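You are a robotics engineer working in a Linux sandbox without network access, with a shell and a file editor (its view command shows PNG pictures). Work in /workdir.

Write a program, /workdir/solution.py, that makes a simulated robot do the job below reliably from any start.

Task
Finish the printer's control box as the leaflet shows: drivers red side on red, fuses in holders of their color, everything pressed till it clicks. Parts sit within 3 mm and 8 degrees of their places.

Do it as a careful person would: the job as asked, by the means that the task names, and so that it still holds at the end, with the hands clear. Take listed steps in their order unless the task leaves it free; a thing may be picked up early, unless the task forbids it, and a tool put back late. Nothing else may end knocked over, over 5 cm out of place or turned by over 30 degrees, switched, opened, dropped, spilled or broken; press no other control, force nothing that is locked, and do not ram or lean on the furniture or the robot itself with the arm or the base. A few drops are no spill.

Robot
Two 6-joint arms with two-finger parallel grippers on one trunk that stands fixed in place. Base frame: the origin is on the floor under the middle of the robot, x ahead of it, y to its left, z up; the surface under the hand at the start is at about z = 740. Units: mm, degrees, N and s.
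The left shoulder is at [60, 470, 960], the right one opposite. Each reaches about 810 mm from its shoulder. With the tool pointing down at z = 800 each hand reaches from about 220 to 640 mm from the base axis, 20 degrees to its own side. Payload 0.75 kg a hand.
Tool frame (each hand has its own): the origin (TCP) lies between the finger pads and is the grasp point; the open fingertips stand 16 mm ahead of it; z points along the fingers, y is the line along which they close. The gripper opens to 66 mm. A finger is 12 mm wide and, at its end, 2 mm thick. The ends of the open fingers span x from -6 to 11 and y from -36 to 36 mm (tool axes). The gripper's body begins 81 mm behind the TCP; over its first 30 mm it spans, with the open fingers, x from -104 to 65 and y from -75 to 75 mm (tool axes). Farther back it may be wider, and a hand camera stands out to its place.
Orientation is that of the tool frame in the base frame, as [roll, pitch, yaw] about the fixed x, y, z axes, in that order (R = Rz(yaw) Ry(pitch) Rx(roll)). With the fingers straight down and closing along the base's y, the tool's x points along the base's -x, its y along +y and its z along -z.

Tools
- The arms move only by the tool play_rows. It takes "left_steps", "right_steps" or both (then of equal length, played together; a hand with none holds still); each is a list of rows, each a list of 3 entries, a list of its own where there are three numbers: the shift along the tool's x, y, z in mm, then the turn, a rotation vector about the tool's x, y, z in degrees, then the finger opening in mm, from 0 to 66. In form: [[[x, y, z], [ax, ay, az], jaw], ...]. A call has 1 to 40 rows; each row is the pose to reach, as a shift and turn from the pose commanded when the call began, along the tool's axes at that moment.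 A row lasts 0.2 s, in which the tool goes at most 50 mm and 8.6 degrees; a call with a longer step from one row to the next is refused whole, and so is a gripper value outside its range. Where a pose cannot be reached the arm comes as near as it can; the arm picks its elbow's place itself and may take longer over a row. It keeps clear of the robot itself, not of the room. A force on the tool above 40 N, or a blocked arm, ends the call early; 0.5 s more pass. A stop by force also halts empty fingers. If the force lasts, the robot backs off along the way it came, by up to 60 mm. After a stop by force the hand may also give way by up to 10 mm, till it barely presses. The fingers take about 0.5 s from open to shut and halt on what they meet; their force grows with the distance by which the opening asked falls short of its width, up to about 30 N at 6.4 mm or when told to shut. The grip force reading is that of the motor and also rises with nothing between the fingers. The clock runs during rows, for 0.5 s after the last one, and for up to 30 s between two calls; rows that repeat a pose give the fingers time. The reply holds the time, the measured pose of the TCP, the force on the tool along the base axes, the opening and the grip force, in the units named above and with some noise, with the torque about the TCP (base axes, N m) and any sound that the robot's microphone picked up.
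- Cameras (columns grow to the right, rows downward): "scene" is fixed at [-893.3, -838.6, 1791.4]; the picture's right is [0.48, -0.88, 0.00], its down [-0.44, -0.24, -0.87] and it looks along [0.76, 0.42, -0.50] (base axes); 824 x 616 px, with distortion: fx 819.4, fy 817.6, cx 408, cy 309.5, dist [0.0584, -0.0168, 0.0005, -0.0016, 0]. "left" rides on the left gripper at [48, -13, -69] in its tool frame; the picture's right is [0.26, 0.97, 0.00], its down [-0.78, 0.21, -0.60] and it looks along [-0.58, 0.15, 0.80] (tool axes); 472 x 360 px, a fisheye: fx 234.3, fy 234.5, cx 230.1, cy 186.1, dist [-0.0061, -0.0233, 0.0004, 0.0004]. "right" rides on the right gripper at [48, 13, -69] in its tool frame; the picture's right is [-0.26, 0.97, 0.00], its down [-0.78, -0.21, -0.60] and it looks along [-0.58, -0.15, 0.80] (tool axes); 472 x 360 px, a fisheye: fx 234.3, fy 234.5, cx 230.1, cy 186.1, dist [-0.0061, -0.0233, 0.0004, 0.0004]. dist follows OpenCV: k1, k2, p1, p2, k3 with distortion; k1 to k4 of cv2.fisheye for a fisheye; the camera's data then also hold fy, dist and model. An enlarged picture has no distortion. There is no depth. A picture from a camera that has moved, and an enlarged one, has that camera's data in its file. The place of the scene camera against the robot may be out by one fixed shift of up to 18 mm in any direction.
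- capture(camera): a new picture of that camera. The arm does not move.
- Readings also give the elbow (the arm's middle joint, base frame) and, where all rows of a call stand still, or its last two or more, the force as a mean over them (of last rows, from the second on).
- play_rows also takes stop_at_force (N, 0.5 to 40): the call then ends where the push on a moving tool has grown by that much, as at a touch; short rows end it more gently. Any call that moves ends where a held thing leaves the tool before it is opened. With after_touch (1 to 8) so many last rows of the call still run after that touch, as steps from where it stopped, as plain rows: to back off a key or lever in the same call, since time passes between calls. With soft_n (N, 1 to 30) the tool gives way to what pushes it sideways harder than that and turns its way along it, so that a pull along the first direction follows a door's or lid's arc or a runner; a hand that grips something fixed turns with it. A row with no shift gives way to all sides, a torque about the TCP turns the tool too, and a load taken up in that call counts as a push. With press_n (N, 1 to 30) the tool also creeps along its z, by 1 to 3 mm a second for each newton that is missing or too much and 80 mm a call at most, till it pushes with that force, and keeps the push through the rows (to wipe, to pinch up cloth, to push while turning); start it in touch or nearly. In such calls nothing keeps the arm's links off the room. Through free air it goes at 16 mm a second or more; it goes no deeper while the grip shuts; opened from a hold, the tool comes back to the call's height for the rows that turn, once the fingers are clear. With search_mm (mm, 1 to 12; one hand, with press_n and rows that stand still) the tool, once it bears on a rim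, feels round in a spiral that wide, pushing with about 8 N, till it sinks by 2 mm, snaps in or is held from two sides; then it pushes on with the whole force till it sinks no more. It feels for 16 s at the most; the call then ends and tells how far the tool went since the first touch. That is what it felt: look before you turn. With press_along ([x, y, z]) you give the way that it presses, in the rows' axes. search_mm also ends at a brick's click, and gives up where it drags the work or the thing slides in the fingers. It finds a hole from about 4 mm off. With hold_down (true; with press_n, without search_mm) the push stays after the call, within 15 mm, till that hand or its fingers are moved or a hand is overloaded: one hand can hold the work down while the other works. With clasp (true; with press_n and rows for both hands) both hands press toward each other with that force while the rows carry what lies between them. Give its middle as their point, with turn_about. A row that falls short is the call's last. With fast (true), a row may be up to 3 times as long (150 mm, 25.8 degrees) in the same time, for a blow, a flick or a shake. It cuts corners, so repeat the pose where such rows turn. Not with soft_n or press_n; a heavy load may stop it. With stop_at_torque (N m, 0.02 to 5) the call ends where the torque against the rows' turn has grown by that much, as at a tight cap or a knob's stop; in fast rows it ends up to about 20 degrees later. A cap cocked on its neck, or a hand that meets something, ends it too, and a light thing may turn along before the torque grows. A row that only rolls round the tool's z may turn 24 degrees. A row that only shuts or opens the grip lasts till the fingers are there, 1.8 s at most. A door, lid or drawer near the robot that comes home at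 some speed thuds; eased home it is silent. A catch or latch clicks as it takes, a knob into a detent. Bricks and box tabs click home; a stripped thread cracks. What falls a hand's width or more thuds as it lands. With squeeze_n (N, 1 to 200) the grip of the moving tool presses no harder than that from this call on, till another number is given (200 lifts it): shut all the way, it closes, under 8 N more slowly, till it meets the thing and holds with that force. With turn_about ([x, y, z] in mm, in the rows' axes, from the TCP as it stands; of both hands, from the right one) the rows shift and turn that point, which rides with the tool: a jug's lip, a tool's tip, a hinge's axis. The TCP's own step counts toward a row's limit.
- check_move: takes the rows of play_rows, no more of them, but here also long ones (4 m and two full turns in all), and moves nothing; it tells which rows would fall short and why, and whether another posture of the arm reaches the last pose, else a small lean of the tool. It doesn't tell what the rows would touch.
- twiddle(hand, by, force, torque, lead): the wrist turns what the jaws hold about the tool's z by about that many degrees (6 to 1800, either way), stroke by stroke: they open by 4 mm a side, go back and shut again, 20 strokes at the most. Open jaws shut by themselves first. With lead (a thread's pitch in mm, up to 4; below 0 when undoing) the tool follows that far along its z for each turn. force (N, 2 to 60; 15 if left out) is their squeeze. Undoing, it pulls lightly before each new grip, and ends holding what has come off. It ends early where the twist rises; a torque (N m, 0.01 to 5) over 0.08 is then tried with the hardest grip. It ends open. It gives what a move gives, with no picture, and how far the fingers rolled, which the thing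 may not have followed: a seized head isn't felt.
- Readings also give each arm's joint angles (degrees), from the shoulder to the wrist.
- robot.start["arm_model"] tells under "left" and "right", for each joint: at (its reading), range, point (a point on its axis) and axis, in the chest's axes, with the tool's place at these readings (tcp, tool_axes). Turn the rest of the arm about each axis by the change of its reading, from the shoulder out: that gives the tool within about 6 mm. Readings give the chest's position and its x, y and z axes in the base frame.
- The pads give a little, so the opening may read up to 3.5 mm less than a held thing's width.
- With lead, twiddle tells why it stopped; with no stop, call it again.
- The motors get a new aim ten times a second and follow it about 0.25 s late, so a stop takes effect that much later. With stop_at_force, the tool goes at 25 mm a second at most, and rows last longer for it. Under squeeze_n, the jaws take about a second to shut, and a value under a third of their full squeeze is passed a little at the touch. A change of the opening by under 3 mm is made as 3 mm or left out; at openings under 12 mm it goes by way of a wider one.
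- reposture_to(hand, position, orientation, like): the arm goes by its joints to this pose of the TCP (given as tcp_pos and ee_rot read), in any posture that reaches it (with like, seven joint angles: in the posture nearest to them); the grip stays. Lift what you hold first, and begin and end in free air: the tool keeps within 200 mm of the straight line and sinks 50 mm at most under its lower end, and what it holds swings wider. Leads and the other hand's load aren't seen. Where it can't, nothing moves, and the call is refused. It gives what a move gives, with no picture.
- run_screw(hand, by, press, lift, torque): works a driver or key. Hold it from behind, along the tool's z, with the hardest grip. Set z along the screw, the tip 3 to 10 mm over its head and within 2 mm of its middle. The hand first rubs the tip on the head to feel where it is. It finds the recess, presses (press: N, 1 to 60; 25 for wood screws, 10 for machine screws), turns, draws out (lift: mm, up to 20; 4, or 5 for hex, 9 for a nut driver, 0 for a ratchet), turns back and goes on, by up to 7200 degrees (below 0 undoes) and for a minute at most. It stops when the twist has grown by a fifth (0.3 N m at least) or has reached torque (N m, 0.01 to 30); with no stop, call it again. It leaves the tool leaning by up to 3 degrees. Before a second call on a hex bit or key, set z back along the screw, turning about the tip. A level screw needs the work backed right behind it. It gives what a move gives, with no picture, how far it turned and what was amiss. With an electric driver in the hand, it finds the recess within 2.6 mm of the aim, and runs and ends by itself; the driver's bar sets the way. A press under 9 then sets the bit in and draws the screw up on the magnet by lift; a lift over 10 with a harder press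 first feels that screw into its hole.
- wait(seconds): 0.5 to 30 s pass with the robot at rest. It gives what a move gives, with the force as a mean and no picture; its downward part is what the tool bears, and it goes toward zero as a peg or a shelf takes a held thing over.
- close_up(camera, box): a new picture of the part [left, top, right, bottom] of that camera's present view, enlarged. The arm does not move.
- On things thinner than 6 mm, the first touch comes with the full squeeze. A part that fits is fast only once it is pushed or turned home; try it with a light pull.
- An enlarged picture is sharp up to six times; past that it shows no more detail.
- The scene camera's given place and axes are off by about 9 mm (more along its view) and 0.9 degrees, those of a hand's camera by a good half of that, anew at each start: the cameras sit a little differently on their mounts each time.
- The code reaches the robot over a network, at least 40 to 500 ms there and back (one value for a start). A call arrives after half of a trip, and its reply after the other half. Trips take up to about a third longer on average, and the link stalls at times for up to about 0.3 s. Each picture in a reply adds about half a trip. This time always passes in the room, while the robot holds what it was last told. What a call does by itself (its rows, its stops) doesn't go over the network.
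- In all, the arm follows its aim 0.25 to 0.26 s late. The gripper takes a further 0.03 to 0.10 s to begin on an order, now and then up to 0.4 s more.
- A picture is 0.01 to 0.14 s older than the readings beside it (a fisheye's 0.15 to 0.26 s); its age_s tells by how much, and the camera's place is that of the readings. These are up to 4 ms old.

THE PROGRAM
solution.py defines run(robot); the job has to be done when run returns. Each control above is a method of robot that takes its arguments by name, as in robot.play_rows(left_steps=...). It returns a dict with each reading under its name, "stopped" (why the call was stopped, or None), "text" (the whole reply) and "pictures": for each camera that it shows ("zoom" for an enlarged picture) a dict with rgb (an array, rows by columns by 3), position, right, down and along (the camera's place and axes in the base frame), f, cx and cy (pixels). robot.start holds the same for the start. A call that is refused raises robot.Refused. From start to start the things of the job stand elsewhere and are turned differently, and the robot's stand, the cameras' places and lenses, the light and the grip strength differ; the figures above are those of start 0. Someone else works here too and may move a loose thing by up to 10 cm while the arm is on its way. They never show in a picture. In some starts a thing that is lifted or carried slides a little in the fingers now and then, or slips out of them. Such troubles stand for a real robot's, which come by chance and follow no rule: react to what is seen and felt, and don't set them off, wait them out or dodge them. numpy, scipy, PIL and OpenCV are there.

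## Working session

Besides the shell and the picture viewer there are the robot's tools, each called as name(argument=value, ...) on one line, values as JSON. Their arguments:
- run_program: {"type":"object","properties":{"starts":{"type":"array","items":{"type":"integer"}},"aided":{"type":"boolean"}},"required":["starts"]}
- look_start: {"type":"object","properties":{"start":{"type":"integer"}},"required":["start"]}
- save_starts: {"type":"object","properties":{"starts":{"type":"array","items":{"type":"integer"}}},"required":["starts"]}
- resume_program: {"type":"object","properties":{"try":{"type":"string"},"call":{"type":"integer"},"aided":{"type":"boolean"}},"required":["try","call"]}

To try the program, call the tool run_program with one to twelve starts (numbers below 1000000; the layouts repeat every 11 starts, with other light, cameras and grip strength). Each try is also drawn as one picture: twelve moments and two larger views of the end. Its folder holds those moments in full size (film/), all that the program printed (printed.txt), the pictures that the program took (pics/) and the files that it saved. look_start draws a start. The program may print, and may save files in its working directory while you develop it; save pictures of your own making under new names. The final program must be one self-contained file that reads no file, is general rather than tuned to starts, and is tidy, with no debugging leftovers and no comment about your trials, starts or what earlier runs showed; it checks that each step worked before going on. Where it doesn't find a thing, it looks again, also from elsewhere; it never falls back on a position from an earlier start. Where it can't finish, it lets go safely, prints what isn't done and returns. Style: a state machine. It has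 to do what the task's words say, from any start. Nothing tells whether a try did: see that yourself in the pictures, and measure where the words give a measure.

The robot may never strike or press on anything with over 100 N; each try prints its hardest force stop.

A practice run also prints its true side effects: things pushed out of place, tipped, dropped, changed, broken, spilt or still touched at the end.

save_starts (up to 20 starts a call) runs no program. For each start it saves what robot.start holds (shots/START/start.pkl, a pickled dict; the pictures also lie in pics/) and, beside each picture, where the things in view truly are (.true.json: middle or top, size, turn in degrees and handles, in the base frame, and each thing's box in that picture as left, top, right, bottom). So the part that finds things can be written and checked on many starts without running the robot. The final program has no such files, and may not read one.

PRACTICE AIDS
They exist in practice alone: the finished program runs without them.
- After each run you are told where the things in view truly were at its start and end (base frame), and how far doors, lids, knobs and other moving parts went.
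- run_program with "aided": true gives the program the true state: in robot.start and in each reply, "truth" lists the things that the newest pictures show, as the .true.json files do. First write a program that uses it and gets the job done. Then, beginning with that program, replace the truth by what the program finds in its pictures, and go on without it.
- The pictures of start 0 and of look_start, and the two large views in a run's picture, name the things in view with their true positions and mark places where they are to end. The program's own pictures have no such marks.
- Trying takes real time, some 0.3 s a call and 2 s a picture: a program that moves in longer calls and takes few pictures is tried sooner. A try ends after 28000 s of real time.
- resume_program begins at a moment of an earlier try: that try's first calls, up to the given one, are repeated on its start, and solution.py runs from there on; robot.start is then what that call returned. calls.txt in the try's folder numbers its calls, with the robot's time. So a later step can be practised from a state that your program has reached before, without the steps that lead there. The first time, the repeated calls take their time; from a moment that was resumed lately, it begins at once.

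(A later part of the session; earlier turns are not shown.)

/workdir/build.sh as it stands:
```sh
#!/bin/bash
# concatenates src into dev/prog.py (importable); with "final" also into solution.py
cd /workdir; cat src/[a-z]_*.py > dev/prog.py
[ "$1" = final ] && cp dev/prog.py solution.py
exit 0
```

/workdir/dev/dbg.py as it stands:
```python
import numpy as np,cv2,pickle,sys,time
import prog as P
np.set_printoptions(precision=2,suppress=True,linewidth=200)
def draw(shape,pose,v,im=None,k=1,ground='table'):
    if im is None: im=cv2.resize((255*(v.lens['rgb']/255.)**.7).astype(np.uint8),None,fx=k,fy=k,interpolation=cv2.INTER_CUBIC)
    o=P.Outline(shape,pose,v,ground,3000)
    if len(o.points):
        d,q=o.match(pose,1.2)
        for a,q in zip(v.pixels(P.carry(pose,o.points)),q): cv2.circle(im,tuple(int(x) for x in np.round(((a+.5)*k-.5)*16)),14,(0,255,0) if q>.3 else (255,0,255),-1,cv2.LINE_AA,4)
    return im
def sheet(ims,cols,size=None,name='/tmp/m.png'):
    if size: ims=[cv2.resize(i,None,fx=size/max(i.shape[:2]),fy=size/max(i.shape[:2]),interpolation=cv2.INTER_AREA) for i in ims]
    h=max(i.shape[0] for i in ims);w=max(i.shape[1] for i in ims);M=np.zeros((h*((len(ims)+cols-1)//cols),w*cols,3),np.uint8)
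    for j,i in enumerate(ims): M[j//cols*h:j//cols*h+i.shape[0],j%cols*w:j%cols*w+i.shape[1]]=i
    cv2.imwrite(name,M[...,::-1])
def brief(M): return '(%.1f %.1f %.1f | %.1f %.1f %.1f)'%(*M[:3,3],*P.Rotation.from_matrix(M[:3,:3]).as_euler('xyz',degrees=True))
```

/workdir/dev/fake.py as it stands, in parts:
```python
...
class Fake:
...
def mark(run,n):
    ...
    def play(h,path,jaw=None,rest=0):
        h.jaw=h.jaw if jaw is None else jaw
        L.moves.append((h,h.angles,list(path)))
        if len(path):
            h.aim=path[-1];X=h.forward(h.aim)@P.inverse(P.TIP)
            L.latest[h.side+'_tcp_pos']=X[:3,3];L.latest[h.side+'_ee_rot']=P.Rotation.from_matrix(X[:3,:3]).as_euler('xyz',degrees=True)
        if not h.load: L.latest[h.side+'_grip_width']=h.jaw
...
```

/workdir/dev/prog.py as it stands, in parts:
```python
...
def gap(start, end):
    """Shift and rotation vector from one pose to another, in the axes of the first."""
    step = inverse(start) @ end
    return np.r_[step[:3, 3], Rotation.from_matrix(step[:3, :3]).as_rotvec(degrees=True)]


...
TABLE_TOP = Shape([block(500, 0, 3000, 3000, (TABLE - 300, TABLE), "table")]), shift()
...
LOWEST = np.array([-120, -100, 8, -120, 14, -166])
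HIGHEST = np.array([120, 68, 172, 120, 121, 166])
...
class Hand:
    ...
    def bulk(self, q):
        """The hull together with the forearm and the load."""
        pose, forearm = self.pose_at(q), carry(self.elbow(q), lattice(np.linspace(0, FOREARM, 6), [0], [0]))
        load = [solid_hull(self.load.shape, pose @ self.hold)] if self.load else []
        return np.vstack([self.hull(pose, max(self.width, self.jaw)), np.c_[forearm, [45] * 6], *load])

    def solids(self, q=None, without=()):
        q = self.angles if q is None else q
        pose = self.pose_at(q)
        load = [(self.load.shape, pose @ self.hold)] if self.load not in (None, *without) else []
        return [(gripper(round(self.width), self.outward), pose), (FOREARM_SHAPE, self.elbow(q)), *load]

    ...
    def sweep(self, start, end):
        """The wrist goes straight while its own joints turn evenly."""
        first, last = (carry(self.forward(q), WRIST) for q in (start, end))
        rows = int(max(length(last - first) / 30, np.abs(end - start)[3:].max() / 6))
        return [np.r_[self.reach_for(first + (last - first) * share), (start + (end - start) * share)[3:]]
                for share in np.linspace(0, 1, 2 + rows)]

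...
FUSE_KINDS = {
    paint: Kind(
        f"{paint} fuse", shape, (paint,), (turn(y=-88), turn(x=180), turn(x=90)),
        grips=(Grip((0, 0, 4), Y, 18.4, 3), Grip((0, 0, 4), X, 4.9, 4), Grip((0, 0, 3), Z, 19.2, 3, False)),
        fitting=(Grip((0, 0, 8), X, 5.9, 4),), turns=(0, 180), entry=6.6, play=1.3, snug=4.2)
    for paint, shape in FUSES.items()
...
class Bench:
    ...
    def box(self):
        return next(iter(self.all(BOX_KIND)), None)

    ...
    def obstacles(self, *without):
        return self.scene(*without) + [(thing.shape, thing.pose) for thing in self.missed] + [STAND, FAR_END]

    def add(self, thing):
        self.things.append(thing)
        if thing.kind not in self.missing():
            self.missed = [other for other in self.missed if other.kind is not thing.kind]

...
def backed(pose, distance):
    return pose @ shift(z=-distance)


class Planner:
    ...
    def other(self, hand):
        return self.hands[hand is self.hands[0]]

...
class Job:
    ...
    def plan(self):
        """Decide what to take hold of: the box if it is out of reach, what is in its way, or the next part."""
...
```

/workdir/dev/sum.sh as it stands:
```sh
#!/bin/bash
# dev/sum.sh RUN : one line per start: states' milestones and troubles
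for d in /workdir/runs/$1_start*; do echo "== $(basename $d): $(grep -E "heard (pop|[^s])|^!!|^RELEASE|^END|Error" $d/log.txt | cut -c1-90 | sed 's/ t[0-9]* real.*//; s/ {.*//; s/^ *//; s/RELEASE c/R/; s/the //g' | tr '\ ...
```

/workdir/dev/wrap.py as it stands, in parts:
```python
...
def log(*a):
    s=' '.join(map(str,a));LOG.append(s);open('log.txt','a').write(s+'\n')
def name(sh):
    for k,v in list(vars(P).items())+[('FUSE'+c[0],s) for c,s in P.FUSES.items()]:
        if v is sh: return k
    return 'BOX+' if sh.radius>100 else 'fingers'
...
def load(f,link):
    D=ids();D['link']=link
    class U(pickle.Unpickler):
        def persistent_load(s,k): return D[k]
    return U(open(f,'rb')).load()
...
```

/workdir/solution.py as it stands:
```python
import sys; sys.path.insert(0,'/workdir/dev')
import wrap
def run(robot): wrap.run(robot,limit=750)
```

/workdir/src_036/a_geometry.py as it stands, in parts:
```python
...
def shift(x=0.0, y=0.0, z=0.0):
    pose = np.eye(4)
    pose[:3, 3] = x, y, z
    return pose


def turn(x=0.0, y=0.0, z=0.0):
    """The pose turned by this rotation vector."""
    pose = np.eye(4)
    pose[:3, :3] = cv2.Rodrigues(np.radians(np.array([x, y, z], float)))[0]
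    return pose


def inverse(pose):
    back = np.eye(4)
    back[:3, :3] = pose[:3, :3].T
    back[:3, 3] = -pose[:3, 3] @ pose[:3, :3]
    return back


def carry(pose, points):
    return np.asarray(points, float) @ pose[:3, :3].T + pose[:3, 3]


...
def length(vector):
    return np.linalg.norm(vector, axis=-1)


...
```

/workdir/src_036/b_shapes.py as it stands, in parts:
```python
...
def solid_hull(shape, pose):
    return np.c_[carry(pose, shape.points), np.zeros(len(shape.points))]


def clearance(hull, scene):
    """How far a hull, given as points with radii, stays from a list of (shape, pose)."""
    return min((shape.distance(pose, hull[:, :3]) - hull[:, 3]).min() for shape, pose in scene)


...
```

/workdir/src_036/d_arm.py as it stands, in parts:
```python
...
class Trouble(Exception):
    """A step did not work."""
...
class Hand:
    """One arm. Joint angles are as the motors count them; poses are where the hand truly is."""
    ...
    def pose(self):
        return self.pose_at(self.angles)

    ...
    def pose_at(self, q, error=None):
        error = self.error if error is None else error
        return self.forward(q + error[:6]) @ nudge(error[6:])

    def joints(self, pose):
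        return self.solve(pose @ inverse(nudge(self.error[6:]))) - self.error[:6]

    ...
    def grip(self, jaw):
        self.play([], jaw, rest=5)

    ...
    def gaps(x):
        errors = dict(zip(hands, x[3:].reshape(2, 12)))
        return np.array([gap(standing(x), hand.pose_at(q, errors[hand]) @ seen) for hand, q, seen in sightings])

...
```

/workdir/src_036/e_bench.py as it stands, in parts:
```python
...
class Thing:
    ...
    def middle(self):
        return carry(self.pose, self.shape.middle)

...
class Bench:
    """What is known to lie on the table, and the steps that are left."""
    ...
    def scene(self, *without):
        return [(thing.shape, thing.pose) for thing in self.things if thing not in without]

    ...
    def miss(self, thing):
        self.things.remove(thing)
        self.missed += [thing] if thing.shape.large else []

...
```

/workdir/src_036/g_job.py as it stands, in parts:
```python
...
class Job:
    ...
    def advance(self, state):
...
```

```bash
cd /workdir; cat dev/wrap.py dev/fake.py
```

```text
"""dev wrapper: logs, overlays, pickles for resume"""
import sys,os,pickle,time,io,json,traceback
import numpy as np,cv2
import prog as P, dbg
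from dbg import brief
np.set_printoptions(precision=1,suppress=True,linewidth=200)
N=[0];CALLS=[0];J=[None];LOG=[]
def log(*a):
    s=' '.join(map(str,a));LOG.append(s);open('log.txt','a').write(s+'\n')
def name(sh):
    for k,v in list(vars(P).items())+[('FUSE'+c[0],s) for c,s in P.FUSES.items()]:
        if v is sh: return k
    return 'BOX+' if sh.radius>100 else 'fingers'
def save(sh,pose,views,score,tag,ground='table'):
    N[0]+=1;os.makedirs('ov',exist_ok=True)
    ims=[dbg.draw(sh,pose,v,ground=ground) for v in views]
    for i,im in enumerate(ims):
        cv2.putText(im,'%d %s %s %.2f'%(N[0],tag,name(sh),score),(4,24),0,.7,(255,255,0),2)
        cv2.imwrite('ov/%03d%s.jpg'%(N[0],'ab'[i] if len(ims)>1 else ''),im[...,::-1],[1,92])
    log('   #%d c%d %s %s %.2f %s'%(N[0],CALLS[0],tag,name(sh),score,brief(pose)))
_r=P.recognise
def recognise(sh,v,*a,**k):
    X,s=_r(sh,v,*a,**k);f=sys._getframe(1);save(sh,X,[v],s,(f.f_back.f_back if f.f_back.f_code.co_name=='g' else f.f_back).f_code.co_name[:12]);return X,s
P.recognise=recognise
_b=P.best_fit
def best_fit(sh,p,g,views,*a,**k):
    X,s=_b(sh,p,g,views,*a,**k);save(sh,X,views,s,'fit','any');return X,s
P.best_fit=best_fit
def record(fn):
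    f=getattr(P,fn)
    def g(*a,**k):
        r=f(*a,**k);os.makedirs('rec',exist_ok=True);I={id(v):k for k,v in ids().items()}
        class K(pickle.Pickler):
            def persistent_id(s,o): return I.get(id(o))
            def reducer_override(s,o): return (P.View,(o.lens,o.camera,o.screens)) if isinstance(o,P.View) else NotImplemented
        K(open('rec/%03d.pkl'%N[0],'wb')).dump((fn,sys._getframe(1).f_code.co_name,a,k,r));return r
    setattr(P,fn,g)
record('follow');record('best_fit')
_c=P.Link.call
def call(self,n,**a):
    CALLS[0]+=1;t=time.time();r=_c(self,n,**a);T[n]=T.get(n,0)+time.time()-t
    if r.get('heard'): log('   c%d heard'%CALLS[0],r['heard'])
    if r.get('stopped'): log('   c%d stopped'%CALLS[0],r['stopped'])
    if 'out of reach' in r['text']: i=r['text'].index('out of reach');log('   c%d'%CALLS[0],r['text'][max(0,i-80):i+160])
    return r
T={}
P.Link.call=call
def trace(cls,n,fmt):
    f=getattr(cls,n)
    def g(self,*a,**k):
        t=time.time()
        try: r=f(self,*a,**k)
        except P.Trouble: log('  ',n,'failed',fmt(self,a,None));raise
        log('  ',n,fmt(self,a,r));return r
    g.__name__=n;setattr(cls,n,g)
def F(h): return np.array(h.link.latest[h.side+'_wrist_force'])
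trace(P.Hand,'line_up',lambda h,a,r:'c%d %s miss %s'%(CALLS[0],h.side,P.gap(a[0],h.pose)))
trace(P.Hand,'glide',lambda h,a,r:'miss %s dq %s'%(P.gap(a[0],h.pose)[:3],(10*(h.angles-h.joints(a[0]))).round().astype(int)))
trace(P.Job,'close_on',lambda j,a,r:'c%d %s miss %s w %.1f F %s'%(CALLS[0],a[0].side,P.gap(a[1],a[0].pose),a[0].width,F(a[0])))
trace(P.Job,'measure_seating',lambda j,a,r:'c%d %s F %s hold %s'%(CALLS[0],r,F(j.planner.fitter),brief(j.planner.fitter.hold)))
trace(P.Hand,'push',lambda h,a,r:'%s %s z %.1f F %s'%(a[1],a[2] if len(a)>2 else '',h.pose[2,3],F(h)))
trace(P.Job,'measure_hold',lambda j,a,r:'%s w %.1f'%(brief(a[0].hold),a[0].width))
_ca=P.calibrate_arms
def ca(h,s):
    r=_ca(h,s);len(s)>=8 and log('   calib',r[1],brief(r[0]),h[0].error[:6],h[1].error[:6]);return r
P.calibrate_arms=ca
def ids():
    d={k:v for k,v in vars(P).items() if isinstance(v,(P.Kind,P.Shape))}
    d.update({'FK'+k:v for k,v in P.FUSE_KINDS.items()});d.update({'FS'+k:v for k,v in P.FUSES.items()});return d
def dump(job,state):
    I={id(v):k for k,v in ids().items()};I[id(job.link)]='link'
    class K(pickle.Pickler):
        def persistent_id(s,o): return I.get(id(o))
    os.makedirs('marks',exist_ok=True);K(open('marks/%d.pkl'%CALLS[0],'wb')).dump((job,state.__name__,N[0],{k:v for k,v in job.link.latest.items() if k not in('pictures','truth')}))
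def load(f,link):
    D=ids();D['link']=link
    class U(pickle.Unpickler):
        def persistent_load(s,k): return D[k]
    return U(open(f,'rb')).load()
def run(robot,mark=None,limit=1500,stop=None,state=None):
    t0=time.time()
    if mark and robot.start['time_s']>0:
        link=P.Link(robot);job,st,N[0],link.latest=load(mark,link);CALLS[0]=int(os.path.basename(mark)[:-4]);state=getattr(job,state or st)
        for h in job.hands: h.__dict__.setdefault('slack',P.SAG)
        sh=P.BOX
        for k,seat in P.STEPS[:8-len(job.bench.steps)]: sh=sh.joined(k.shape,seat)
        job.bench.box_shape=sh;job.bench.steps=P.STEPS[8-len(job.bench.steps):]
        if job.bench.box: job.bench.box.shape=sh
    else: job=P.Job(robot);state=job.wake
    J[0]=job
    try:
      while state and CALLS[0]<limit and not(stop and stop(job,state)):
        dump(job,state);log('%s c%d t%.0f real%.0f'%(state.__name__.upper(),CALLS[0],job.link.latest['time_s'],time.time()-t0))
        out=sys.stdout;sys.stdout=b=io.StringIO();was=state
        try: state=job.advance(state)
        finally: sys.stdout=out
        if b.getvalue(): log('!!',b.getvalue().strip());print('c%d'%CALLS[0],b.getvalue().strip())
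        if was.__name__=='plan' and state and state.__name__=='pick':
            g=job.grasp;log('   plan',g.hand.side,g.use,g.thing.kind.name,brief(g.pose),'tilt %.0f'%np.degrees(np.arccos(-g.pose[2,2].clip(-1,1))),'skew %.0f'%P.length(P.gap(g.thing.pose,g.pose@g.hold)[3:]),'w',g.grip.width,g.opening,'slide',job.slide)
      if state: dump(job,state)
    except Exception: log(traceback.format_exc());print(traceback.format_exc()[-600:])
    log('END c%d real %.0f'%(CALLS[0],time.time()-t0),{k:round(v) for k,v in T.items()});print('end c%d left %d real %.0f'%(CALLS[0],len(job.bench.steps)+len(job.skipped),time.time()-t0))
"""offline: load a mark with a kinematic-only link"""
import wrap,prog as P,numpy as np,dbg
from dbg import brief
class Stop(Exception): pass
class Fake:
    def __init__(s): s.sounds=[];s.moves=[]
    def call(s,n,**a):
        if n in('close_up','capture'): raise Stop
        return dict(stopped=None,text='')
def mark(run,n):
    L=Fake();job,st,k,L.latest=wrap.load('/workdir/runs/%s/marks/%d.pkl'%(run,n),L)
    def play(h,path,jaw=None,rest=0):
        h.jaw=h.jaw if jaw is None else jaw
        L.moves.append((h,h.angles,list(path)))
        if len(path):
            h.aim=path[-1];X=h.forward(h.aim)@P.inverse(P.TIP)
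            L.latest[h.side+'_tcp_pos']=X[:3,3];L.latest[h.side+'_ee_rot']=P.Rotation.from_matrix(X[:3,:3]).as_euler('xyz',degrees=True)
        if not h.load: L.latest[h.side+'_grip_width']=h.jaw
    P.Hand.play=play
    return job,st,L
wrap.log=lambda *a:None
```

```bash
cd /workdir; dev/sum.sh 036; grep -E "^[A-Z_]+ c|^!!|plan |heard|stopped" runs/036_start38/log.txt | cut -c1-170 | head -150
```

```text
== 036_start33: R148;R197;!! pick: driver is not where it was;R245;R298;R346;R398;R430;R457;END c463 real 2466;
== 036_start34: R118;R157;R199;R259;R324;R375;R406;R462;END c468 real 2425;
== 036_start35: !! pick: driver is not where it was;R122;R163;R213;R285;R333;R384;R423;R465;END c471 real 2456;
== 036_start36: R160;R206;R251;R295;R364;R413;R462;R490;END c496 real 2560;
== 036_start37: R159;R200;R242;R293;R357;!! align: right hand stopped: stopped in row 4 (right hand): held thing left t;c406 heard pop;!! pick: yellow fuse is not where it was;!! Not found: yellow fuse.;!! pick: yellow fuse is not where it was;!! pick: yellow fuse is not where it was;!! plan: no way to get at yellow fuse;!! plan: no way to get at yellow fuse;!! plan: no way to get at yellow fuse;!! plan: no way to get at yellow fuse;!! plan: no way to get at yellow fuse;!! plan: no way to get at yellow fuse;END c556 real 2846;
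== 036_start38: R161;R223;!! pick: left hand closed to 0.0 mm, not 20.4 mm;!! pick: driver is not where it was;!! align: left hand stopped: stopped in row 10 (left hand): held thing left to;R338;!! plan: no way to get at driver;R481;R569;!! pick: left hand closed to 11.9 mm, not 19.2 mm;R696;END c750 real 3695;
== 036_start39: R102;R155;R197;R242;R310;!! pick: yellow fuse is not where it was;R372;!! plan: no way to get at cover;!! plan: no way to get at cover;!! plan: no way to get at cover;!! plan: no way to get at cover;!! plan: no way to get at cover;!! plan: no way to get at cover;!! plan: no way to get at cover;!! plan: no way to get at cover;!! plan: no way to get at cover;!! plan: no way to get at cover;!! plan: no way to get at cover;!! plan: no way to get at cover;!! plan: no way to get at cover;END c466 real 2230;
== 036_start40: R159;R213;R282;!! hand_over: right hand stopped: stopped in row 40 (right hand): held thing left ;c314 heard thud;!! Not found: driver.;!! plan: no way to get at driver;!! Not found: driver.;!! plan: no way to get at driver;!! Not found: driver.;!! Not found: driver.;END c864 real 4182;
== 036_start41: R170;R230;R271;R332;!! pick: red fuse can't be gripped as it lies;R429;R477;R510;!! press: knob did not click;R593;END c599 real 3130;
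== 036_start42: R115;R156;R200;!! hand_over: driver can't be handed over as it is held;!! hand_over: driver can't be handed over as it is held;R267;!! pick: left hand stopped: stopped in row 1 (left hand): force on tool passed;R332;R390;R427;R456;END c462 real 2565;
== 036_start43: R124;R173;c175 heard pop;!! release: driver stands 1.4 mm above its seat;R205;R255;R309;R387;R453;!! pick: no free way for right hand;!! pick: no free way for right hand;!! pick: no free way for right hand;!! pick: no free way for right hand;!! pick: no free way for right hand;!! pick: no free way for right hand;!! pick: no free way for right hand;!! pick: no free way for right hand;!! pick: no free way for right hand;!! pick: no free way for right hand;!! pick: no free way for right hand;!! pick: no free way for right hand;!! pick: no free way for right hand;END c504 real 2439;
WAKE c0 t0 real0
SEARCH c8 t18 real31
CALIBRATE c13 t34 real60
SEARCH c30 t95 real168
CHOOSE c82 t188 real421
PLAN c82 t188 real421
   plan left pull box (448.4 96.5 790.0 | 180.0 0.0 81.6) tilt 0 skew 0 w 23.6 37.6 slide [-72.7  68.7   0. ]
PICK c82 t188 real421
PULL c88 t211 real456
CHOOSE c93 t222 real478
PLAN c93 t222 real478
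   plan left move driver (384.8 381.5 742.4 | 180.0 0.0 160.5) tilt 0 skew 0 w 20.4 34.4 slide None
PICK c93 t222 real478
SET_DOWN c103 t247 real518
CHOOSE c111 t272 real566
PLAN c111 t272 real566
   plan right pass driver (354.4 -18.3 744.0 | 179.8 0.0 108.0) tilt 0 skew 0 w 20.4 34.4 slide None
PICK c111 t272 real566
HAND_OVER c120 t301 real610
OFFER c130 t333 real670
ALIGN c134 t353 real707
PRESS c158 t411 real839
   c160 heard snap
RELEASE c161 t420 real852
CHOOSE c165 t424 real864
PLAN c165 t424 real864
   plan left move driver (585.3 375.1 741.8 | 179.9 0.0 -96.6) tilt 0 skew 0 w 20.4 34.4 slide None
PICK c165 t424 real865
SET_DOWN c176 t460 real917
CHOOSE c183 t485 real962
PLAN c183 t485 real962
   plan right pass driver (357.2 -21.1 743.7 | 179.7 0.0 -148.8) tilt 0 skew 0 w 20.4 34.4 slide None
PICK c183 t485 real962
HAND_OVER c195 t519 real1015
OFFER c206 t553 real1083
ALIGN c210 t573 real1125
PRESS c220 t592 real1178
   c222 heard snap
RELEASE c223 t599 real1192
CHOOSE c227 t605 real1207
PLAN c227 t605 real1207
   plan left move driver (630.5 418.5 742.8 | -179.6 16.0 148.2) tilt 16 skew 0 w 20.4 34.4 slide None
PICK c227 t605 real1207
!! pick: the left hand closed to 0.0 mm, not 20.4 mm
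RECOVER c235 t635 real1240
CHOOSE c240 t643 real1251
PLAN c240 t643 real1251
   plan left move driver (631.0 418.8 743.2 | 179.9 16.0 148.1) tilt 16 skew 0 w 20.4 34.4 slide None
PICK c240 t643 real1251
!! pick: the driver is not where it was
RECOVER c242 t648 real1260
CHOOSE c246 t656 real1268
PLAN c246 t656 real1268
   plan left move driver (612.0 120.3 743.5 | -179.8 32.0 103.4) tilt 32 skew 0 w 20.4 34.4 slide None
PICK c246 t656 real1268
SET_DOWN c254 t672 real1296
CHOOSE c262 t696 real1339
PLAN c262 t696 real1339
   plan right pass driver (393.5 -111.2 745.4 | -179.5 0.0 137.1) tilt 1 skew 0 w 20.4 34.4 slide None
PICK c262 t696 real1339
HAND_OVER c273 t728 real1381
OFFER c284 t760 real1439
ALIGN c288 t780 real1474
   c294 stopped stopped in row 10 (left hand): the held thing left the tool; the commanded pose is now the measured one
!! align: the left hand stopped: stopped in row 10 (left hand): the held thing left the tool; the commanded pose is now the measured one
RECOVER c294 t797 real1503
CHOOSE c299 t805 real1510
SEARCH c299 t805 real1510
CHOOSE c315 t845 real1583
PLAN c315 t845 real1583
   plan left fit driver (417.2 149.9 793.7 | 177.6 0.8 79.9) tilt 2 skew 0 w 14 28 slide None
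PICK c315 t845 real1584
OFFER c323 t873 real1622
ALIGN c326 t883 real1640
PRESS c335 t900 real1681
   c337 heard snap
RELEASE c338 t908 real1693
CHOOSE c342 t914 real1706
PLAN c342 t914 real1706
!! plan: no way to get at the driver
RECOVER c342 t914 real1712
CHOOSE c346 t928 real1726
SEARCH c346 t928 real1726
CHOOSE c414 t1062 real2038
PLAN c414 t1062 real2038
   plan left move driver (684.0 393.4 743.7 | 179.8 -32.0 -36.9) tilt 32 skew 0 w 20.4 34.4 slide None
PICK c414 t1062 real2038
SET_DOWN c423 t1088 real2078
CHOOSE c432 t1119 real2133
PLAN c432 t1119 real2133
   plan right pass driver (236.8 8.5 743.6 | 179.8 16.0 -24.4) tilt 16 skew 0 w 20.4 34.4 slide None
PICK c432 t1119 real2133
HAND_OVER c444 t1154 real2179
OFFER c455 t1188 real2235
ALIGN c459 t1206 real2264
PRESS c478 t1245 real2360
   c480 heard snap
RELEASE c481 t1255 real2377
CHOOSE c485 t1260 real2391
PLAN c485 t1260 real2391
   plan left move red fuse (632.0 53.7 743.7 | -175.4 47.9 125.2) tilt 48 skew 12 w 18.4 32.4 slide None
PICK c485 t1260 real2391
SET_DOWN c495 t1294 real2434
CHOOSE c504 t1323 real2484
PLAN c504 t1323 real2484
   plan left move red fuse (264.4 192.8 744.5 | -179.8 0.0 -179.4) tilt 0 skew 12 w 4.9 18.9 slide None
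PICK c504 t1323 real2485
SET_DOWN c513 t1348 real2520
CHOOSE c520 t1367 real2554
PLAN c520 t1367 real2554
   plan right pass red fuse (346.8 -12.8 747.7 | 179.7 32.0 -95.7) tilt 32 skew 12 w 18.4 32.4 slide None
PICK c520 t1367 real2555
HAND_OVER c529 t1395 real2597
OFFER c540 t1430 real2661
ALIGN c544 t1450 real2704
PRESS c566 t1501 real2847
   c568 heard snap
RELEASE c569 t1510 real2867
CHOOSE c573 t1515 real2880
PLAN c573 t1515 real2880
   plan left move yellow fuse (617.3 261.1 739.5 | 178.9 8.0 -171.5) tilt 8 skew 12 w 19.2 33.2 slide None
PICK c573 t1515 real2880
!! pick: the left hand closed to 11.9 mm, not 19.2 mm
RECOVER c580 t1540 real2913
CHOOSE c585 t1549 real2924
PLAN c585 t1549 real2924
   plan left move yellow fuse (617.7 259.5 742.6 | 177.7 16.0 176.0) tilt 16 skew 0 w 19.2 33.2 slide None
PICK c585 t1549 real2924
SET_DOWN c596 t1573 real2957
CHOOSE c604 t1597 real2996
PLAN c604 t1597 real2996
   plan right pass yellow fuse (384.9 -71.3 743.8 | 179.6 16.0 -153.5) tilt 16 skew 0 w 18.4 32.4 slide None
PICK c604 t1597 real2997
HAND_OVER c615 t1626 real3035
OFFER c629 t1669 real3113
ALIGN c633 t1690 real3152
PRESS c692 t1819 real3462
   c695 heard snap
RELEASE c696 t1830 real3481
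CHOOSE c700 t1835 real3494
PLAN c700 t1835 real3494
   plan right move cover (529.6 -167.4 782.3 | 179.9 0.0 -76.8) tilt 0 skew 0 w 30 44 slide None
PICK c700 t1835 real3494
SET_DOWN c710 t1869 real3535
CHOOSE c717 t1887 real3564
PLAN c717 t1887 real3564
   plan right move cover (337.0 -66.2 785.4 | 179.9 0.0 161.6) tilt 0 skew 0 w 30 44 slide None
PICK c717 t1887 real3564
SET_DOWN c724 t1905 real3589
CHOOSE c733 t1932 real3633
```

```bash
cd /workdir; grep -n "c314 heard" runs/036_start40/log.txt; awk '/^PLAN c28[0-9]/{p=1} p{print} /^CHOOSE c3[12][0-9]/{exit}' runs/036_start40/log.txt | cut -c1-190; ls runs/036_start40; cat runs/036_start40/printed.txt | tail -5; ls runs/036_start40/marks | sort -n | tr '\n' ' '
```

```text
272:   c314 heard thud
PLAN c286 t810 real1626
   plan left move driver (628.8 328.5 741.1 | -179.9 -8.0 16.2) tilt 8 skew 0 w 20.4 34.4 slide None
PICK c286 t810 real1627
   #113 c289 inspect DRIVER 0.64 (629.2 329.3 749.7 | -178.3 -75.5 -165.6)
   line_up c293 left miss [ 0.5 -0.7  0.4  0.2  0.2  0.1]
   glide miss [-0.7  1.  -0.1] dq [-2 -1  2  1 -1 -2]
   close_on c295 left miss [ 0.4  1.4  0.1 -0.2  0.3  0. ] w 19.6 F [-1.2  0.9  2.2]
   #114 c297 measure_hold DRIVER 0.60 (622.0 330.8 770.9 | 178.7 -77.5 -162.2)
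   measure_hold (2.9 0.2 -7.8 | 2.6 84.0 -177.9) w 19.6
SET_DOWN c297 t846 real1675
   #115 c299 measure_hold DRIVER 0.68 (311.4 1.6 773.9 | -179.7 -74.8 -49.6)
   measure_hold (2.8 0.2 -6.7 | 1.9 83.1 -178.2) w 19.6
   line_up c300 left miss [ 0.   0.3 -0.5 -0.  -0.2 -0.2]
   glide miss [ 1.6  0.7 -1.2] dq [ 0 -3  3  1  2  1]
CHOOSE c304 t870 real1715
PLAN c304 t870 real1715
   plan right pass driver (311.7 -2.6 741.0 | 180.0 0.0 130.3) tilt 0 skew 0 w 20.4 34.4 slide None
PICK c304 t870 real1715
   #116 c307 inspect DRIVER 0.83 (308.7 -3.4 750.1 | 179.1 -75.3 -48.4)
   line_up c308 right miss [-0.2 -0.2  0.5 -0.1  0.1 -0.1]
   glide miss [-0.3 -2.1  1.2] dq [0 1 1 1 3 0]
   close_on c310 right miss [-0.3 -1.3  1.2  0.3 -0.1 -0. ] w 19.6 F [-3.9 -6.9  3.7]
   #117 c312 measure_hold DRIVER 0.63 (305.3 -9.7 775.2 | 167.8 -75.4 -35.7)
   measure_hold (2.5 0.1 -9.0 | -3.9 75.1 174.3) w 19.6
HAND_OVER c312 t895 real1751
   c313 stopped stopped in row 40 (right hand): the held thing left the tool; the commanded pose is now the measured one
!! hand_over: the right hand stopped: stopped in row 40 (right hand): the held thing left the tool; the commanded pose is now the measured one
RECOVER c313 t906 real1769
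   c314 heard thud
CHOOSE c318 t915 real1779
calls.txt
film
film.png
log.txt
marks
ov
pics
printed.txt
rec
solution.py
c595 Not found: driver.
c611 plan: no way to get at the driver
c741 Not found: driver.
c864 Not found: driver.
end c864 left 5 real 4182
0.pkl 8.pkl 13.pkl 30.pkl 81.pkl 91.pkl 99.pkl 107.pkl 112.pkl 123.pkl 133.pkl 137.pkl 156.pkl 159.pkl 163.pkl 174.pkl 187.pkl 191.pkl 209.pkl 213.pkl 217.pkl 227.pkl 234.pkl 244.pkl 256.pkl 260.pkl 278.pkl 282.pkl 286.pkl 297.pkl 304.pkl 312.pkl 313.pkl 318.pkl 443.pkl 467.pkl 470.pkl 595.pkl 611.pkl 614.pkl 741.pkl 864.pkl 
```

```bash
cd /workdir/dev; cat > t1.py <<'E'
from fake import *
job,st,L=mark('036_start40',312)
try: job.advance(getattr(job,st))
except Stop: pass
for h,q,path in L.moves:
    print(h.side,len(path))
    for p in [q]+path[::2]: print('  ',brief(h.pose_at(p)))
for t in job.bench.things: print(t.kind.name,brief(t.pose))
job,st,L=mark('036_start40',313)
print([brief(h.pose) for h in job.hands])
E
OMP_NUM_THREADS=1 python3 t1.py 2>&1 | head -70; sed -n 313,315p ../runs/036_start40/calls.txt | cut -c1-300
```

```text
right 43
   (306.7 -11.9 766.2 | -177.9 0.7 130.4)
   (306.7 -11.9 791.2 | -177.9 0.7 130.4)
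   (298.7 -26.3 789.9 | -175.4 -2.5 139.2)
   (291.2 -39.4 789.4 | -174.2 -6.5 147.7)
   (284.4 -50.9 789.7 | -174.5 -10.8 156.1)
   (278.4 -61.1 790.8 | -176.4 -15.0 164.6)
   (273.4 -70.0 792.5 | -179.9 -18.8 173.4)
   (269.4 -77.5 794.8 | 175.2 -21.5 -177.5)
   (266.7 -83.8 797.6 | 169.1 -22.8 -168.2)
   (265.2 -89.0 800.8 | 162.4 -22.5 -158.9)
   (265.2 -93.2 804.4 | 155.6 -20.4 -150.2)
   (266.7 -96.4 808.2 | 149.4 -16.6 -142.4)
   (269.8 -98.9 812.4 | 144.1 -11.3 -135.8)
   (274.5 -100.7 816.8 | 139.8 -4.7 -130.3)
   (281.0 -102.0 821.4 | 136.8 2.8 -125.8)
   (289.2 -103.1 826.2 | 134.9 11.2 -122.0)
   (299.2 -104.1 831.3 | 134.2 20.0 -118.7)
   (311.0 -105.3 836.5 | 135.0 29.1 -115.4)
   (324.6 -106.7 841.9 | 137.6 38.3 -111.4)
   (339.8 -108.7 847.4 | 142.7 47.3 -105.8)
   (356.5 -111.5 853.2 | 151.9 55.5 -97.1)
   (374.8 -115.2 859.2 | 167.2 61.9 -82.8)
   (384.4 -117.4 837.3 | 177.7 64.0 -73.1)
left 14
   (307.3 423.6 994.9 | 179.9 -1.0 180.0)
   (311.8 391.0 982.9 | -178.8 -0.1 178.3)
   (318.4 324.5 959.4 | -175.7 1.3 176.5)
   (324.1 256.2 936.9 | -172.2 2.5 177.0)
   (331.2 185.0 915.9 | -167.7 3.5 179.6)
   (340.8 110.1 897.9 | -161.9 4.3 -176.0)
   (352.9 31.1 884.6 | -154.2 4.3 -170.4)
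   (367.3 -51.2 878.6 | -144.7 2.8 -164.1)
box (446.1 224.3 740.2 | -0.4 0.3 159.2)
cover (596.2 -144.0 738.2 | 0.1 0.2 4.3)
knob (469.1 -76.4 739.9 | -1.4 4.7 60.2)
yellow fuse (561.2 289.3 741.9 | -24.8 -88.3 -71.1)
rack (695.7 303.6 739.3 | -0.8 0.1 -89.9)
red fuse (666.1 424.1 743.1 | 74.7 -87.2 39.3)
['(307.5 423.7 994.9 | 179.9 -1.0 180.0)', '(361.0 -114.4 844.3 | 155.8 57.4 -93.0)']
313 906.0 s play_rows
314 907.9 s wait
315 909.0 s reposture_to
```

View /workdir/start0/pics/000_scene.png

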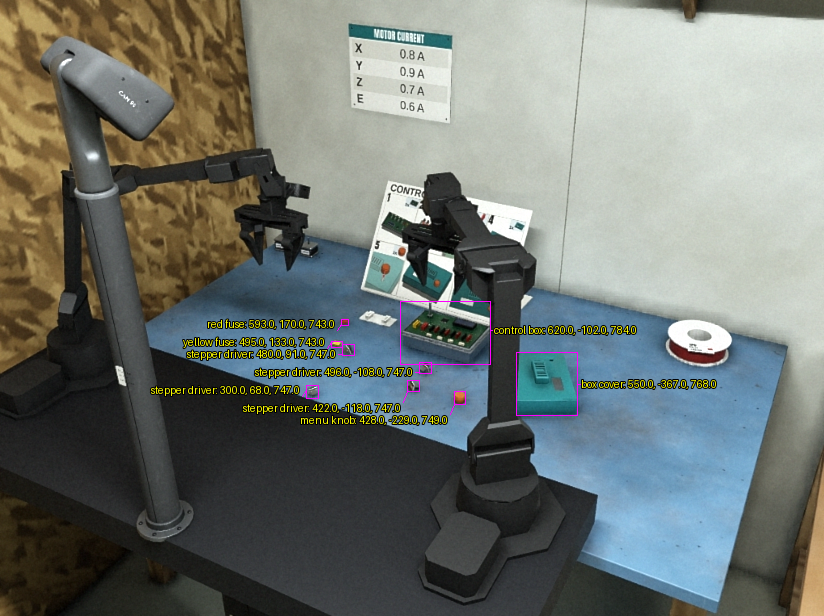

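```bash
cd /workdir; ls runs/036_start40/film; grep -c . runs/036_start40/calls.txt; for r in runs/0*; do grep -H "held thing left" $r/log.txt 2>/dev/null | grep stopped | grep -v '!!' | cut -c1-90; done; grep -l thud runs/*/log.txt
```

```text
00_0s.png
01_61s.png
02_110s.png
03_205s.png
04_328s.png
05_525s.png
06_761s.png
07_940s.png
08_1157s.png
09_1502s.png
10_1848s.png
11_2199s.png
864
runs/036_start37/log.txt:   c399 stopped stopped in row 4 (right hand): the held thing lef
runs/036_start38/log.txt:   c294 stopped stopped in row 10 (left hand): the held thing lef
runs/036_start40/log.txt:   c313 stopped stopped in row 40 (right hand): the held thing le
runs/036_start40/log.txt
```

```bash
cd /workdir; ls dev data | tr '\n' ' '; cd dev; cat dbg.py | head -40; python3 -c "
import pickle;L=pickle.load(open('../data/layouts.pkl','rb'));print(type(L),len(L));print(L[6])" | cut -c1-1500
```

```text
data: 11.pkl 11_big.pkl 11_cal.pkl 12.pkl 12_big.pkl 12_cal.pkl 13.pkl 13_big.pkl 13_cal.pkl 14.pkl 14_big.pkl 14_cal.pkl 15.pkl 15_big.pkl 15_cal.pkl 16.pkl 16_big.pkl 16_cal.pkl 17.pkl 17_big.pkl 17_cal.pkl 18.pkl 18_big.pkl 18_cal.pkl 19.pkl 19_big.pkl 19_cal.pkl 20.pkl 20_big.pkl 20_cal.pkl 21.pkl 21_big.pkl 21_cal.pkl layouts.pkl paint.pkl  dev: __pycache__ arm2.py base.py c1.py c2.py c3.py c4.py c5.py c6.py c7.py cal.py dbg.py ed.py fake.py hand.py kin.py mk.sh mont.py ov.py prog.py rim.py rim2.py sh.py shapes.py sum.sh t1.py t2.py t3.py t4.py t5.py vis.py wrap.py import numpy as np,cv2,pickle,sys,time
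import prog as P
np.set_printoptions(precision=2,suppress=True,linewidth=200)
def draw(shape,pose,v,im=None,k=1,ground='table'):
    if im is None: im=cv2.resize((255*(v.lens['rgb']/255.)**.7).astype(np.uint8),None,fx=k,fy=k,interpolation=cv2.INTER_CUBIC)
    o=P.Outline(shape,pose,v,ground,3000)
    if len(o.points):
        d,q=o.match(pose,1.2)
        for a,q in zip(v.pixels(P.carry(pose,o.points)),q): cv2.circle(im,tuple(int(x) for x in np.round(((a+.5)*k-.5)*16)),14,(0,255,0) if q>.3 else (255,0,255),-1,cv2.LINE_AA,4)
    return im
def sheet(ims,cols,size=None,name='/tmp/m.png'):
    if size: ims=[cv2.resize(i,None,fx=size/max(i.shape[:2]),fy=size/max(i.shape[:2]),interpolation=cv2.INTER_AREA) for i in ims]
    h=max(i.shape[0] for i in ims);w=max(i.shape[1] for i in ims);M=np.zeros((h*((len(ims)+cols-1)//cols),w*cols,3),np.uint8)
    for j,i in enumerate(ims): M[j//cols*h:j//cols*h+i.shape[0],j%cols*w:j%cols*w+i.shape[1]]=i
    cv2.imwrite(name,M[...,::-1])
def brief(M): return '(%.1f %.1f %.1f | %.1f %.1f %.1f)'%(*M[:3,3],*P.Rotation.from_matrix(M[:3,:3]).as_euler('xyz',degrees=True))
<class 'dict'> 11
[{'name': 'control box', 'centre': [391.0, -71.0, 784.0], 'size': [186.0, 126.0, 88.0], 'yaw': -35.0, 'tilt': 0, 'foot_top_z': [740.0, 828.0], 'box': [27, 0, 163, 158]}, {'name': 'stepper driver', 'centre': [512.0, 93.0, 747.0], 'size': [16.0, 20.0, 22.0], 'yaw': 105.0, 'tilt': 104, 'foot_top_z': [737.0, 757.0], 'box': [169, 167, 184, 182]}, {'name': 'stepper driver', 'centre': [464.0, 201.0, 747.0], 'size': [16.0, 20.0, 22.0], 'yaw': 63.0, 'tilt': 104, 'foot_top_z': [737.0, 757.0], 'box': [237, 158, 254, 174]}, {'name': 'stepper driver', 'centre': [551.0, 108.0, 747.0], 'size': [16.0, 20.0, 22.0], 'yaw': -177.0, 'tilt': 104, 'foot_top_z': [737.0, 757.0], 'box': [174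, 186, 186, 202]}, {'name': 'stepper driver', 'centre': [554.0, 177.0, 747.0], 'size': [16.0, 20.0, 22.0], 'yaw': -151.0, 'tilt': 104, 'foot_top_z': [737.0, 757.0], 'box': [211, 197, 223, 210]}, {'name': 'red fuse', 'centre': [562.0, 30.0, 743.0], 'size': [6.0, 19.0, 19.0], 'yaw': -40.0, 'tilt': 88, 'foot_top_z': [739.0, 746.0]}, {'name': 'yellow fuse', 'centre': [465.0, 77.0, 743.0], 'size': [6.0, 19.0, 19.0], 'yaw': -103.0, 'tilt': 88, 'foot_top_z': [739.0, 746.0], 'box': [165, 141, 180, 156]}, {'name': 'box cover', 'centre': [647.0, -108.0, 768.0], 'size': [186.0, 126.0, 56.0], 'yaw': 99.0, 'tilt': 0, 'foot_top_z': [740.0, 796.0]}, {'name': 'menu knob', 'centre': [448.0, -246.0, 749.0], 'size': [25.0, 25.0, 18.0], 'yaw': 59.0, 'tilt': 0, 'foot_top_z': [740.0, 758.0], 'box': [12, 101, 28, 120]}, {'name': 'fuse r
```

```bash
cd /workdir; ./build.sh; cd dev; cat > plansim.py <<'E'
"""offline: whole job with perfect perception and kinematic arms; finds planning gaps. usage: plansim.py layouts seeds moved"""
import sys,io,pickle,time,glob,os
from fake import *
LAY=pickle.load(open('../data/layouts.pkl','rb'))
def thing(d,rng):
    n=d['name'];y=d['yaw']+rng.normal(0,1.5)
    k,R={'control box':(P.BOX_KIND,P.turn(z=y)),'box cover':(P.COVER_KIND,P.turn(z=y)),'menu knob':(P.KNOB_KIND,P.turn(z=y)),
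     'stepper driver':(P.DRIVER_KIND,P.turn(z=y+180)@P.turn(y=-103.6)),'red fuse':(P.FUSE_KINDS['red'],P.turn(z=y)@P.turn(y=-88)),
     'yellow fuse':(P.FUSE_KINDS['yellow'],P.turn(z=y)@P.turn(y=-88))}.get(n,(P.RACK_KIND,P.turn(z=y)) if 'rack' in n else (None,None))
    if k is None: return None
    X=P.shift(*d['centre'][:2]+rng.normal(0,.7,2))@R@P.shift(*-k.shape.middle);X=P.shift(z=740-P.carry(X,k.shape.corners)[:,2].min())@X
    return P.Thing(k,X,k.shape)
def jolt(job,t,rng):
    for _ in range(50):
        a=rng.uniform(0,6.3);X=P.shift(*rng.uniform(30,100)*np.array([np.cos(a),np.sin(a)]))@t.pose;m=P.carry(X,t.shape.middle)
        X=P.shift(*m)@P.turn(z=rng.uniform(-25,25))@P.shift(*-m)@X
        h=P.solid_hull(t.shape,X)*(1,1,0,0)+(0,0,743,0)
        if P.clearance(h,job.bench.scene(t)+[P.FAR_END])>12 and h[:,0].min()>215 and P.length(m[:2])<=max(P.length(t.middle[:2])+20,620): t.pose=X;return
def run(lay,seed,moved=0,verbose=False):
    rng=np.random.default_rng(seed*11+lay);r='036_start%d'%(33+(lay+seed)%11)
    n=int([l for l in open('../runs/%s/log.txt'%r) if l.startswith('PLAN')][0].split()[1][1:])
    job,st,L=mark(r,n);new=P.Job.__new__(P.Job);ref=P.Hand.play
    class R: start=L.latest
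    B=job.bench=job.planner.bench=P.Bench();job.planner.random=np.random.default_rng(seed)
    for k,v in dict(pops=0,visits=0).items(): job.__dict__.setdefault(k,v)
    for h in job.hands: h.play([h.joints(h.home)],66)
    for d in LAY[lay]:
        t=thing(d,rng)
        if t: B.things.append(t)
    ALL=list(B.things);done=[];J=P.Job;ev=[]
    def close_on(j,h,goal,grip,*a):
        h.play([h.joints(goal)],0);L.latest[h.side+'_grip_width']=getattr(grip,'width',grip)-.8
    J.close_on=close_on;J.measure_hold=lambda j,h:None
    def inspect(j,h,t,slack=10):
        if sys._getframe(1).f_code.co_name=='pick' and t.kind is not P.BOX_KIND and rng.random()<moved:
            jolt(j,t,rng);ev.append('jolt '+t.kind.name);j.bench.miss(t);raise P.Trouble('moved')
    J.inspect=inspect
    def search(j):
        for t in ALL:
            if t not in B.things and t not in done and t not in [h.load for h in j.hands]: B.add(t)
        return j.choose
    J.search=search;P.Hand.close_up=lambda *a,**k:None;P.follow=lambda sh,pose,*a,**k:(pose,1.)
    def align(j):
        f=j.planner.fitter;f.play([f.joints(B.box.pose@j.seat@P.inverse(f.hold))]);done.append(f.load);return j.release
    J.align=align;J.measure_seating=lambda j,p:np.zeros(6);P.Hand.settle=lambda h:None
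    state=job.choose;k=0;t0=time.time();out=sys.stdout;hs=[]
    while state and k<220:
        sys.stdout=b=io.StringIO();was=state;k+=1;n0=len(L.moves)
        try: state=job.advance(state)
        finally: sys.stdout=out
        if b.getvalue() and 'moved' not in b.getvalue(): ev.append('!'+b.getvalue().strip())
        if was.__name__=='plan' and state.__name__=='pick':
            g=job.grasp;e='%s%s:%s'%(g.hand.side[0],g.use,g.thing.kind.name[:3]);ev.append(e)
            if verbose: print(e,brief(g.pose),'tilt %.0f'%np.degrees(np.arccos(-g.pose[2,2].clip(-1,1))),'skew %.0f'%P.length(P.gap(g.thing.pose,g.pose@g.hold)[3:]),g.grip.width,job.slide)
        if was.__name__=='hand_over' and state.__name__=='offer':
            h=job.planner.helper;hs.append((job.planner.fitter.pose[2,3]-740,sum(len(m[2]) for m in L.moves[n0:] if m[0] is h)))
    left=len(B.steps)+len(job.skipped);ev=[e for i,e in enumerate(ev) if not i or e!=ev[i-1] or e[0]!='!']
    print('L%d s%d left %d moves %d t%.0f H%s'%(lay,seed,left,sum('move' in e for e in ev),time.time()-t0,np.mean(hs,0).round() if hs else ''),' '.join(e for e in ev if 'pass' not in e and 'fit' not in e)[:330],flush=True)
    return job
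if __name__=='__main__':
    for lay in eval(sys.argv[1]):
        for s in eval(sys.argv[2]): run(lay,s,float(sys.argv[3]),len(sys.argv)>4)
E
export OMP_NUM_THREADS=1; (timeout 550 python3 plansim.py "range(0,6)" "[0]" 0 > /tmp/a.txt 2>&1 & timeout 550 python3 plansim.py "range(6,11)" "[0]" 0 > /tmp/b.txt 2>&1; wait); cat /tmp/a.txt /tmp/b.txt
```

```text
L0 s0 left 0 moves 4 t24 H[76. 33.] rmove:kno rmove:dri rmove:dri rpull:box rmove:cov
L1 s0 left 0 moves 2 t42 H[108.  26.] rpull:box rmove:red lmove:kno
L2 s0 left 0 moves 1 t19 H[105.  26.] rmove:dri rpull:box
L3 s0 left 0 moves 4 t28 H[103.  23.] rmove:dri rmove:kno rpull:box rmove:red rmove:cov
L4 s0 left 0 moves 3 t29 H[92. 28.] rmove:kno rmove:kno rmove:cov rpull:box
L5 s0 left 0 moves 8 t53 H[108.  30.] lpull:box lmove:dri lmove:dri lmove:dri lmove:dri lmove:red lmove:red lmove:yel rmove:cov
L6 s0 left 2 moves 1 t15 H[114.  24.] lmove:red !plan: no way to get at the cover
L7 s0 left 0 moves 6 t47 H[89. 25.] lmove:dri lpull:box lmove:dri lmove:red lmove:yel rmove:cov rmove:kno
L8 s0 left 0 moves 3 t25 H[111.  31.] rmove:kno rmove:cov rpull:box lmove:red
L9 s0 left 0 moves 3 t23 H[101.  28.] rmove:cov !pick: no free way for the right hand rmove:cov rpull:box !offer: no free way for the right hand rmove:kno
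L10 s0 left 0 moves 1 t22 H[86. 30.] rmove:kno rpull:box
```

```bash
cd /workdir/dev; awk '/^RELEASE c453/{p=1} p{print}' ../runs/036_start43/log.txt | grep -v CHOOSE | head -16 | cut -c1-170; cat > t1.py <<'E'
from fake import *
import itertools
from prog import *
job,st,L=mark('036_start43',int(__import__('sys').argv[1]));print(st)
pl=job.planner
if st!='pick': job.plan()
g=job.grasp;hand=g.hand;goal=backed(g.pose,45)
for t in job.bench.things+job.bench.missed: print(t.kind.name,brief(t.pose))
print([brief(h.pose) for h in job.hands])
scene = job.bench.obstacles() + [TABLE_TOP] + pl.other(hand).solids(without=[hand.load])
def room(path): return [round(min(clearance(hand.bulk(q), [s]) for q in path)) for s in scene]
start,end=hand.angles,hand.joints(goal);print(start,end,room([start]),room([end]))
for back, lift in itertools.product((0, 70), (0, 25, 50, 80, 120, 170, 230)):
            low, high = (hand.joints(shift(-back, 0, lift) @ pose) for pose in (hand.pose, goal))
            low, high = np.clip((low, high), np.min((start, end, LOWEST), 0), np.max((start, end, HIGHEST), 0))
            rising, across, sinking = hand.sweep(start, low), hand.sweep(low, high), hand.sweep(high, end)
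            print(back,lift,room(rising),room(across),room(sinking))
E
python3 t1.py 474
```

```text
RELEASE c453 t1163 real2332
   #182 c457 sight_part BOX+ 0.70 (436.8 -212.4 740.1 | -0.1 -0.2 15.7)
   #183 c457 sight_part BOX+ 0.60 (435.6 -210.9 741.5 | 0.2 0.4 15.7)
   #184 c457 fit FUSEy 0.63 (496.8 -173.2 796.0 | -0.7 0.6 17.5)
   measure_seating c457 [-0.3 -0.6 -0.1 -0.7  0.9  1.9] F [-0.2  0.3 -3.8] hold (1.1 0.1 2.3 | 178.6 1.1 -90.8)
PLAN c457 t1167 real2346
   plan right fit cover (535.3 -429.9 782.3 | -179.6 0.3 26.6) tilt 1 skew 0 w 30 44 slide None
PICK c457 t1167 real2346
!! pick: no free way for the right hand
RECOVER c458 t1177 real2356
PLAN c462 t1183 real2363
   plan right fit cover (535.3 -429.9 782.3 | -179.6 0.3 26.6) tilt 1 skew 0 w 30 44 slide None
PICK c462 t1183 real2363
!! pick: no free way for the right hand
RECOVER c462 t1183 real2363
PLAN c466 t1189 real2370Traceback (most recent call last):
  File "/workdir/dev/t1.py", line 4, in <module>
    job,st,L=mark('036_start43',int(__import__('sys').argv[1]));print(st)
             ~~~~^^^^^^^^^^^^^^^^^^^^^^^^^^^^^^^^^^^^^^^^^^^^^^
  File "/workdir/dev/fake.py", line 11, in mark
    L=Fake();job,st,k,L.latest=wrap.load('/workdir/runs/%s/marks/%d.pkl'%(run,n),L)
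                               ~~~~~~~~~^^^^^^^^^^^^^^^^^^^^^^^^^^^^^^^^^^^^^^^^^^^
  File "/workdir/dev/wrap.py", line 79, in load
    return U(open(f,'rb')).load()
             ~~~~^^^^^^^^
FileNotFoundError: [Errno 2] No such file or directory: '/workdir/runs/036_start43/marks/474.pkl'
```

```bash
cd /workdir/dev; python3 t1.py 462
```

```text
recover
box (436.8 -212.4 740.1 | -0.1 -0.2 15.7)
cover (533.6 -427.1 740.3 | -0.4 -0.3 -153.4)
rack (643.0 105.9 738.4 | 0.2 0.6 89.9)
knob (333.0 -363.8 742.1 | -0.3 -0.1 -116.8)
['(307.7 422.9 994.7 | 179.9 -1.3 179.6)', '(487.4 -175.7 849.0 | 175.7 -0.7 -72.4)']
[ 34.5  42.3  62.7   1.2  77.6 -71.6] [  4.4  32.3  85.3   0.8  61.  159.4] [37, 134, 224, 237, 205, 188, 108, 368, 426] [104, 31, 437, 181, 12, 145, 87, 649, 667]
0 0 [37, 134, 224, 237, 205, 188, 108, 368, 426] [16, 31, 224, 167, 0, 133, 87, 368, 426] [104, 31, 437, 181, 12, 145, 87, 649, 667]
0 25 [37, 134, 224, 237, 205, 188, 108, 362, 417] [38, 42, 242, 180, 1, 140, 112, 362, 417] [104, 31, 437, 181, 12, 145, 87, 644, 667]
0 50 [37, 134, 224, 237, 205, 188, 108, 357, 409] [48, 48, 262, 195, 2, 146, 137, 357, 409] [104, 31, 437, 181, 12, 145, 87, 641, 666]
0 80 [37, 134, 224, 237, 205, 188, 108, 353, 400] [49, 49, 286, 215, 0, 154, 167, 353, 400] [104, 31, 437, 181, 12, 145, 87, 637, 666]
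0 120 [37, 134, 224, 237, 34, 188, 108, 350, 391] [74, 63, 319, 245, 1, 165, 207, 350, 391] [104, 31, 437, 181, 6, 145, 87, 635, 666]
0 170 [37, 134, 224, 237, 31, 188, 108, 352, 383] [123, 113, 362, 284, 0, 180, 257, 352, 383] [104, 31, 437, 181, 12, 145, 87, 634, 666]
0 230 [37, 134, 224, 237, 3, 188, 108, 357, 385] [167, 173, 412, 328, 0, 202, 317, 363, 385] [104, 31, 437, 181, 12, 145, 87, 633, 666]
70 0 [36, 134, 224, 204, 137, 188, 108, 349, 404] [31, 30, 257, 112, 29, 200, 87, 349, 404] [82, 30, 437, 141, 2, 145, 87, 633, 663]
70 25 [37, 134, 224, 216, 138, 188, 108, 343, 395] [46, 41, 273, 130, 29, 206, 112, 343, 395] [100, 31, 437, 155, 7, 145, 87, 628, 664]
70 50 [37, 134, 224, 228, 161, 188, 108, 337, 386] [48, 49, 291, 150, 28, 213, 137, 337, 386] [104, 31, 437, 171, 1, 145, 87, 625, 663]
70 80 [37, 134, 224, 234, 172, 188, 108, 333, 377] [49, 50, 313, 175, 1, 220, 167, 333, 377] [104, 31, 437, 181, 4, 145, 87, 621, 660]
70 120 [37, 134, 224, 237, 179, 188, 108, 330, 367] [69, 73, 343, 211, 1, 231, 207, 330, 367] [104, 31, 437, 181, 7, 145, 87, 618, 652]
70 170 [37, 134, 224, 237, 186, 188, 108, 330, 359] [119, 121, 384, 256, 2, 244, 257, 330, 359] [104, 31, 437, 181, 9, 145, 87, 618, 645]
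70 230 [37, 134, 224, 237, 190, 188, 108, 336, 354] [179, 179, 433, 313, 1, 261, 317, 337, 354] [104, 31, 437, 181, 12, 145, 87, 620, 640]
```

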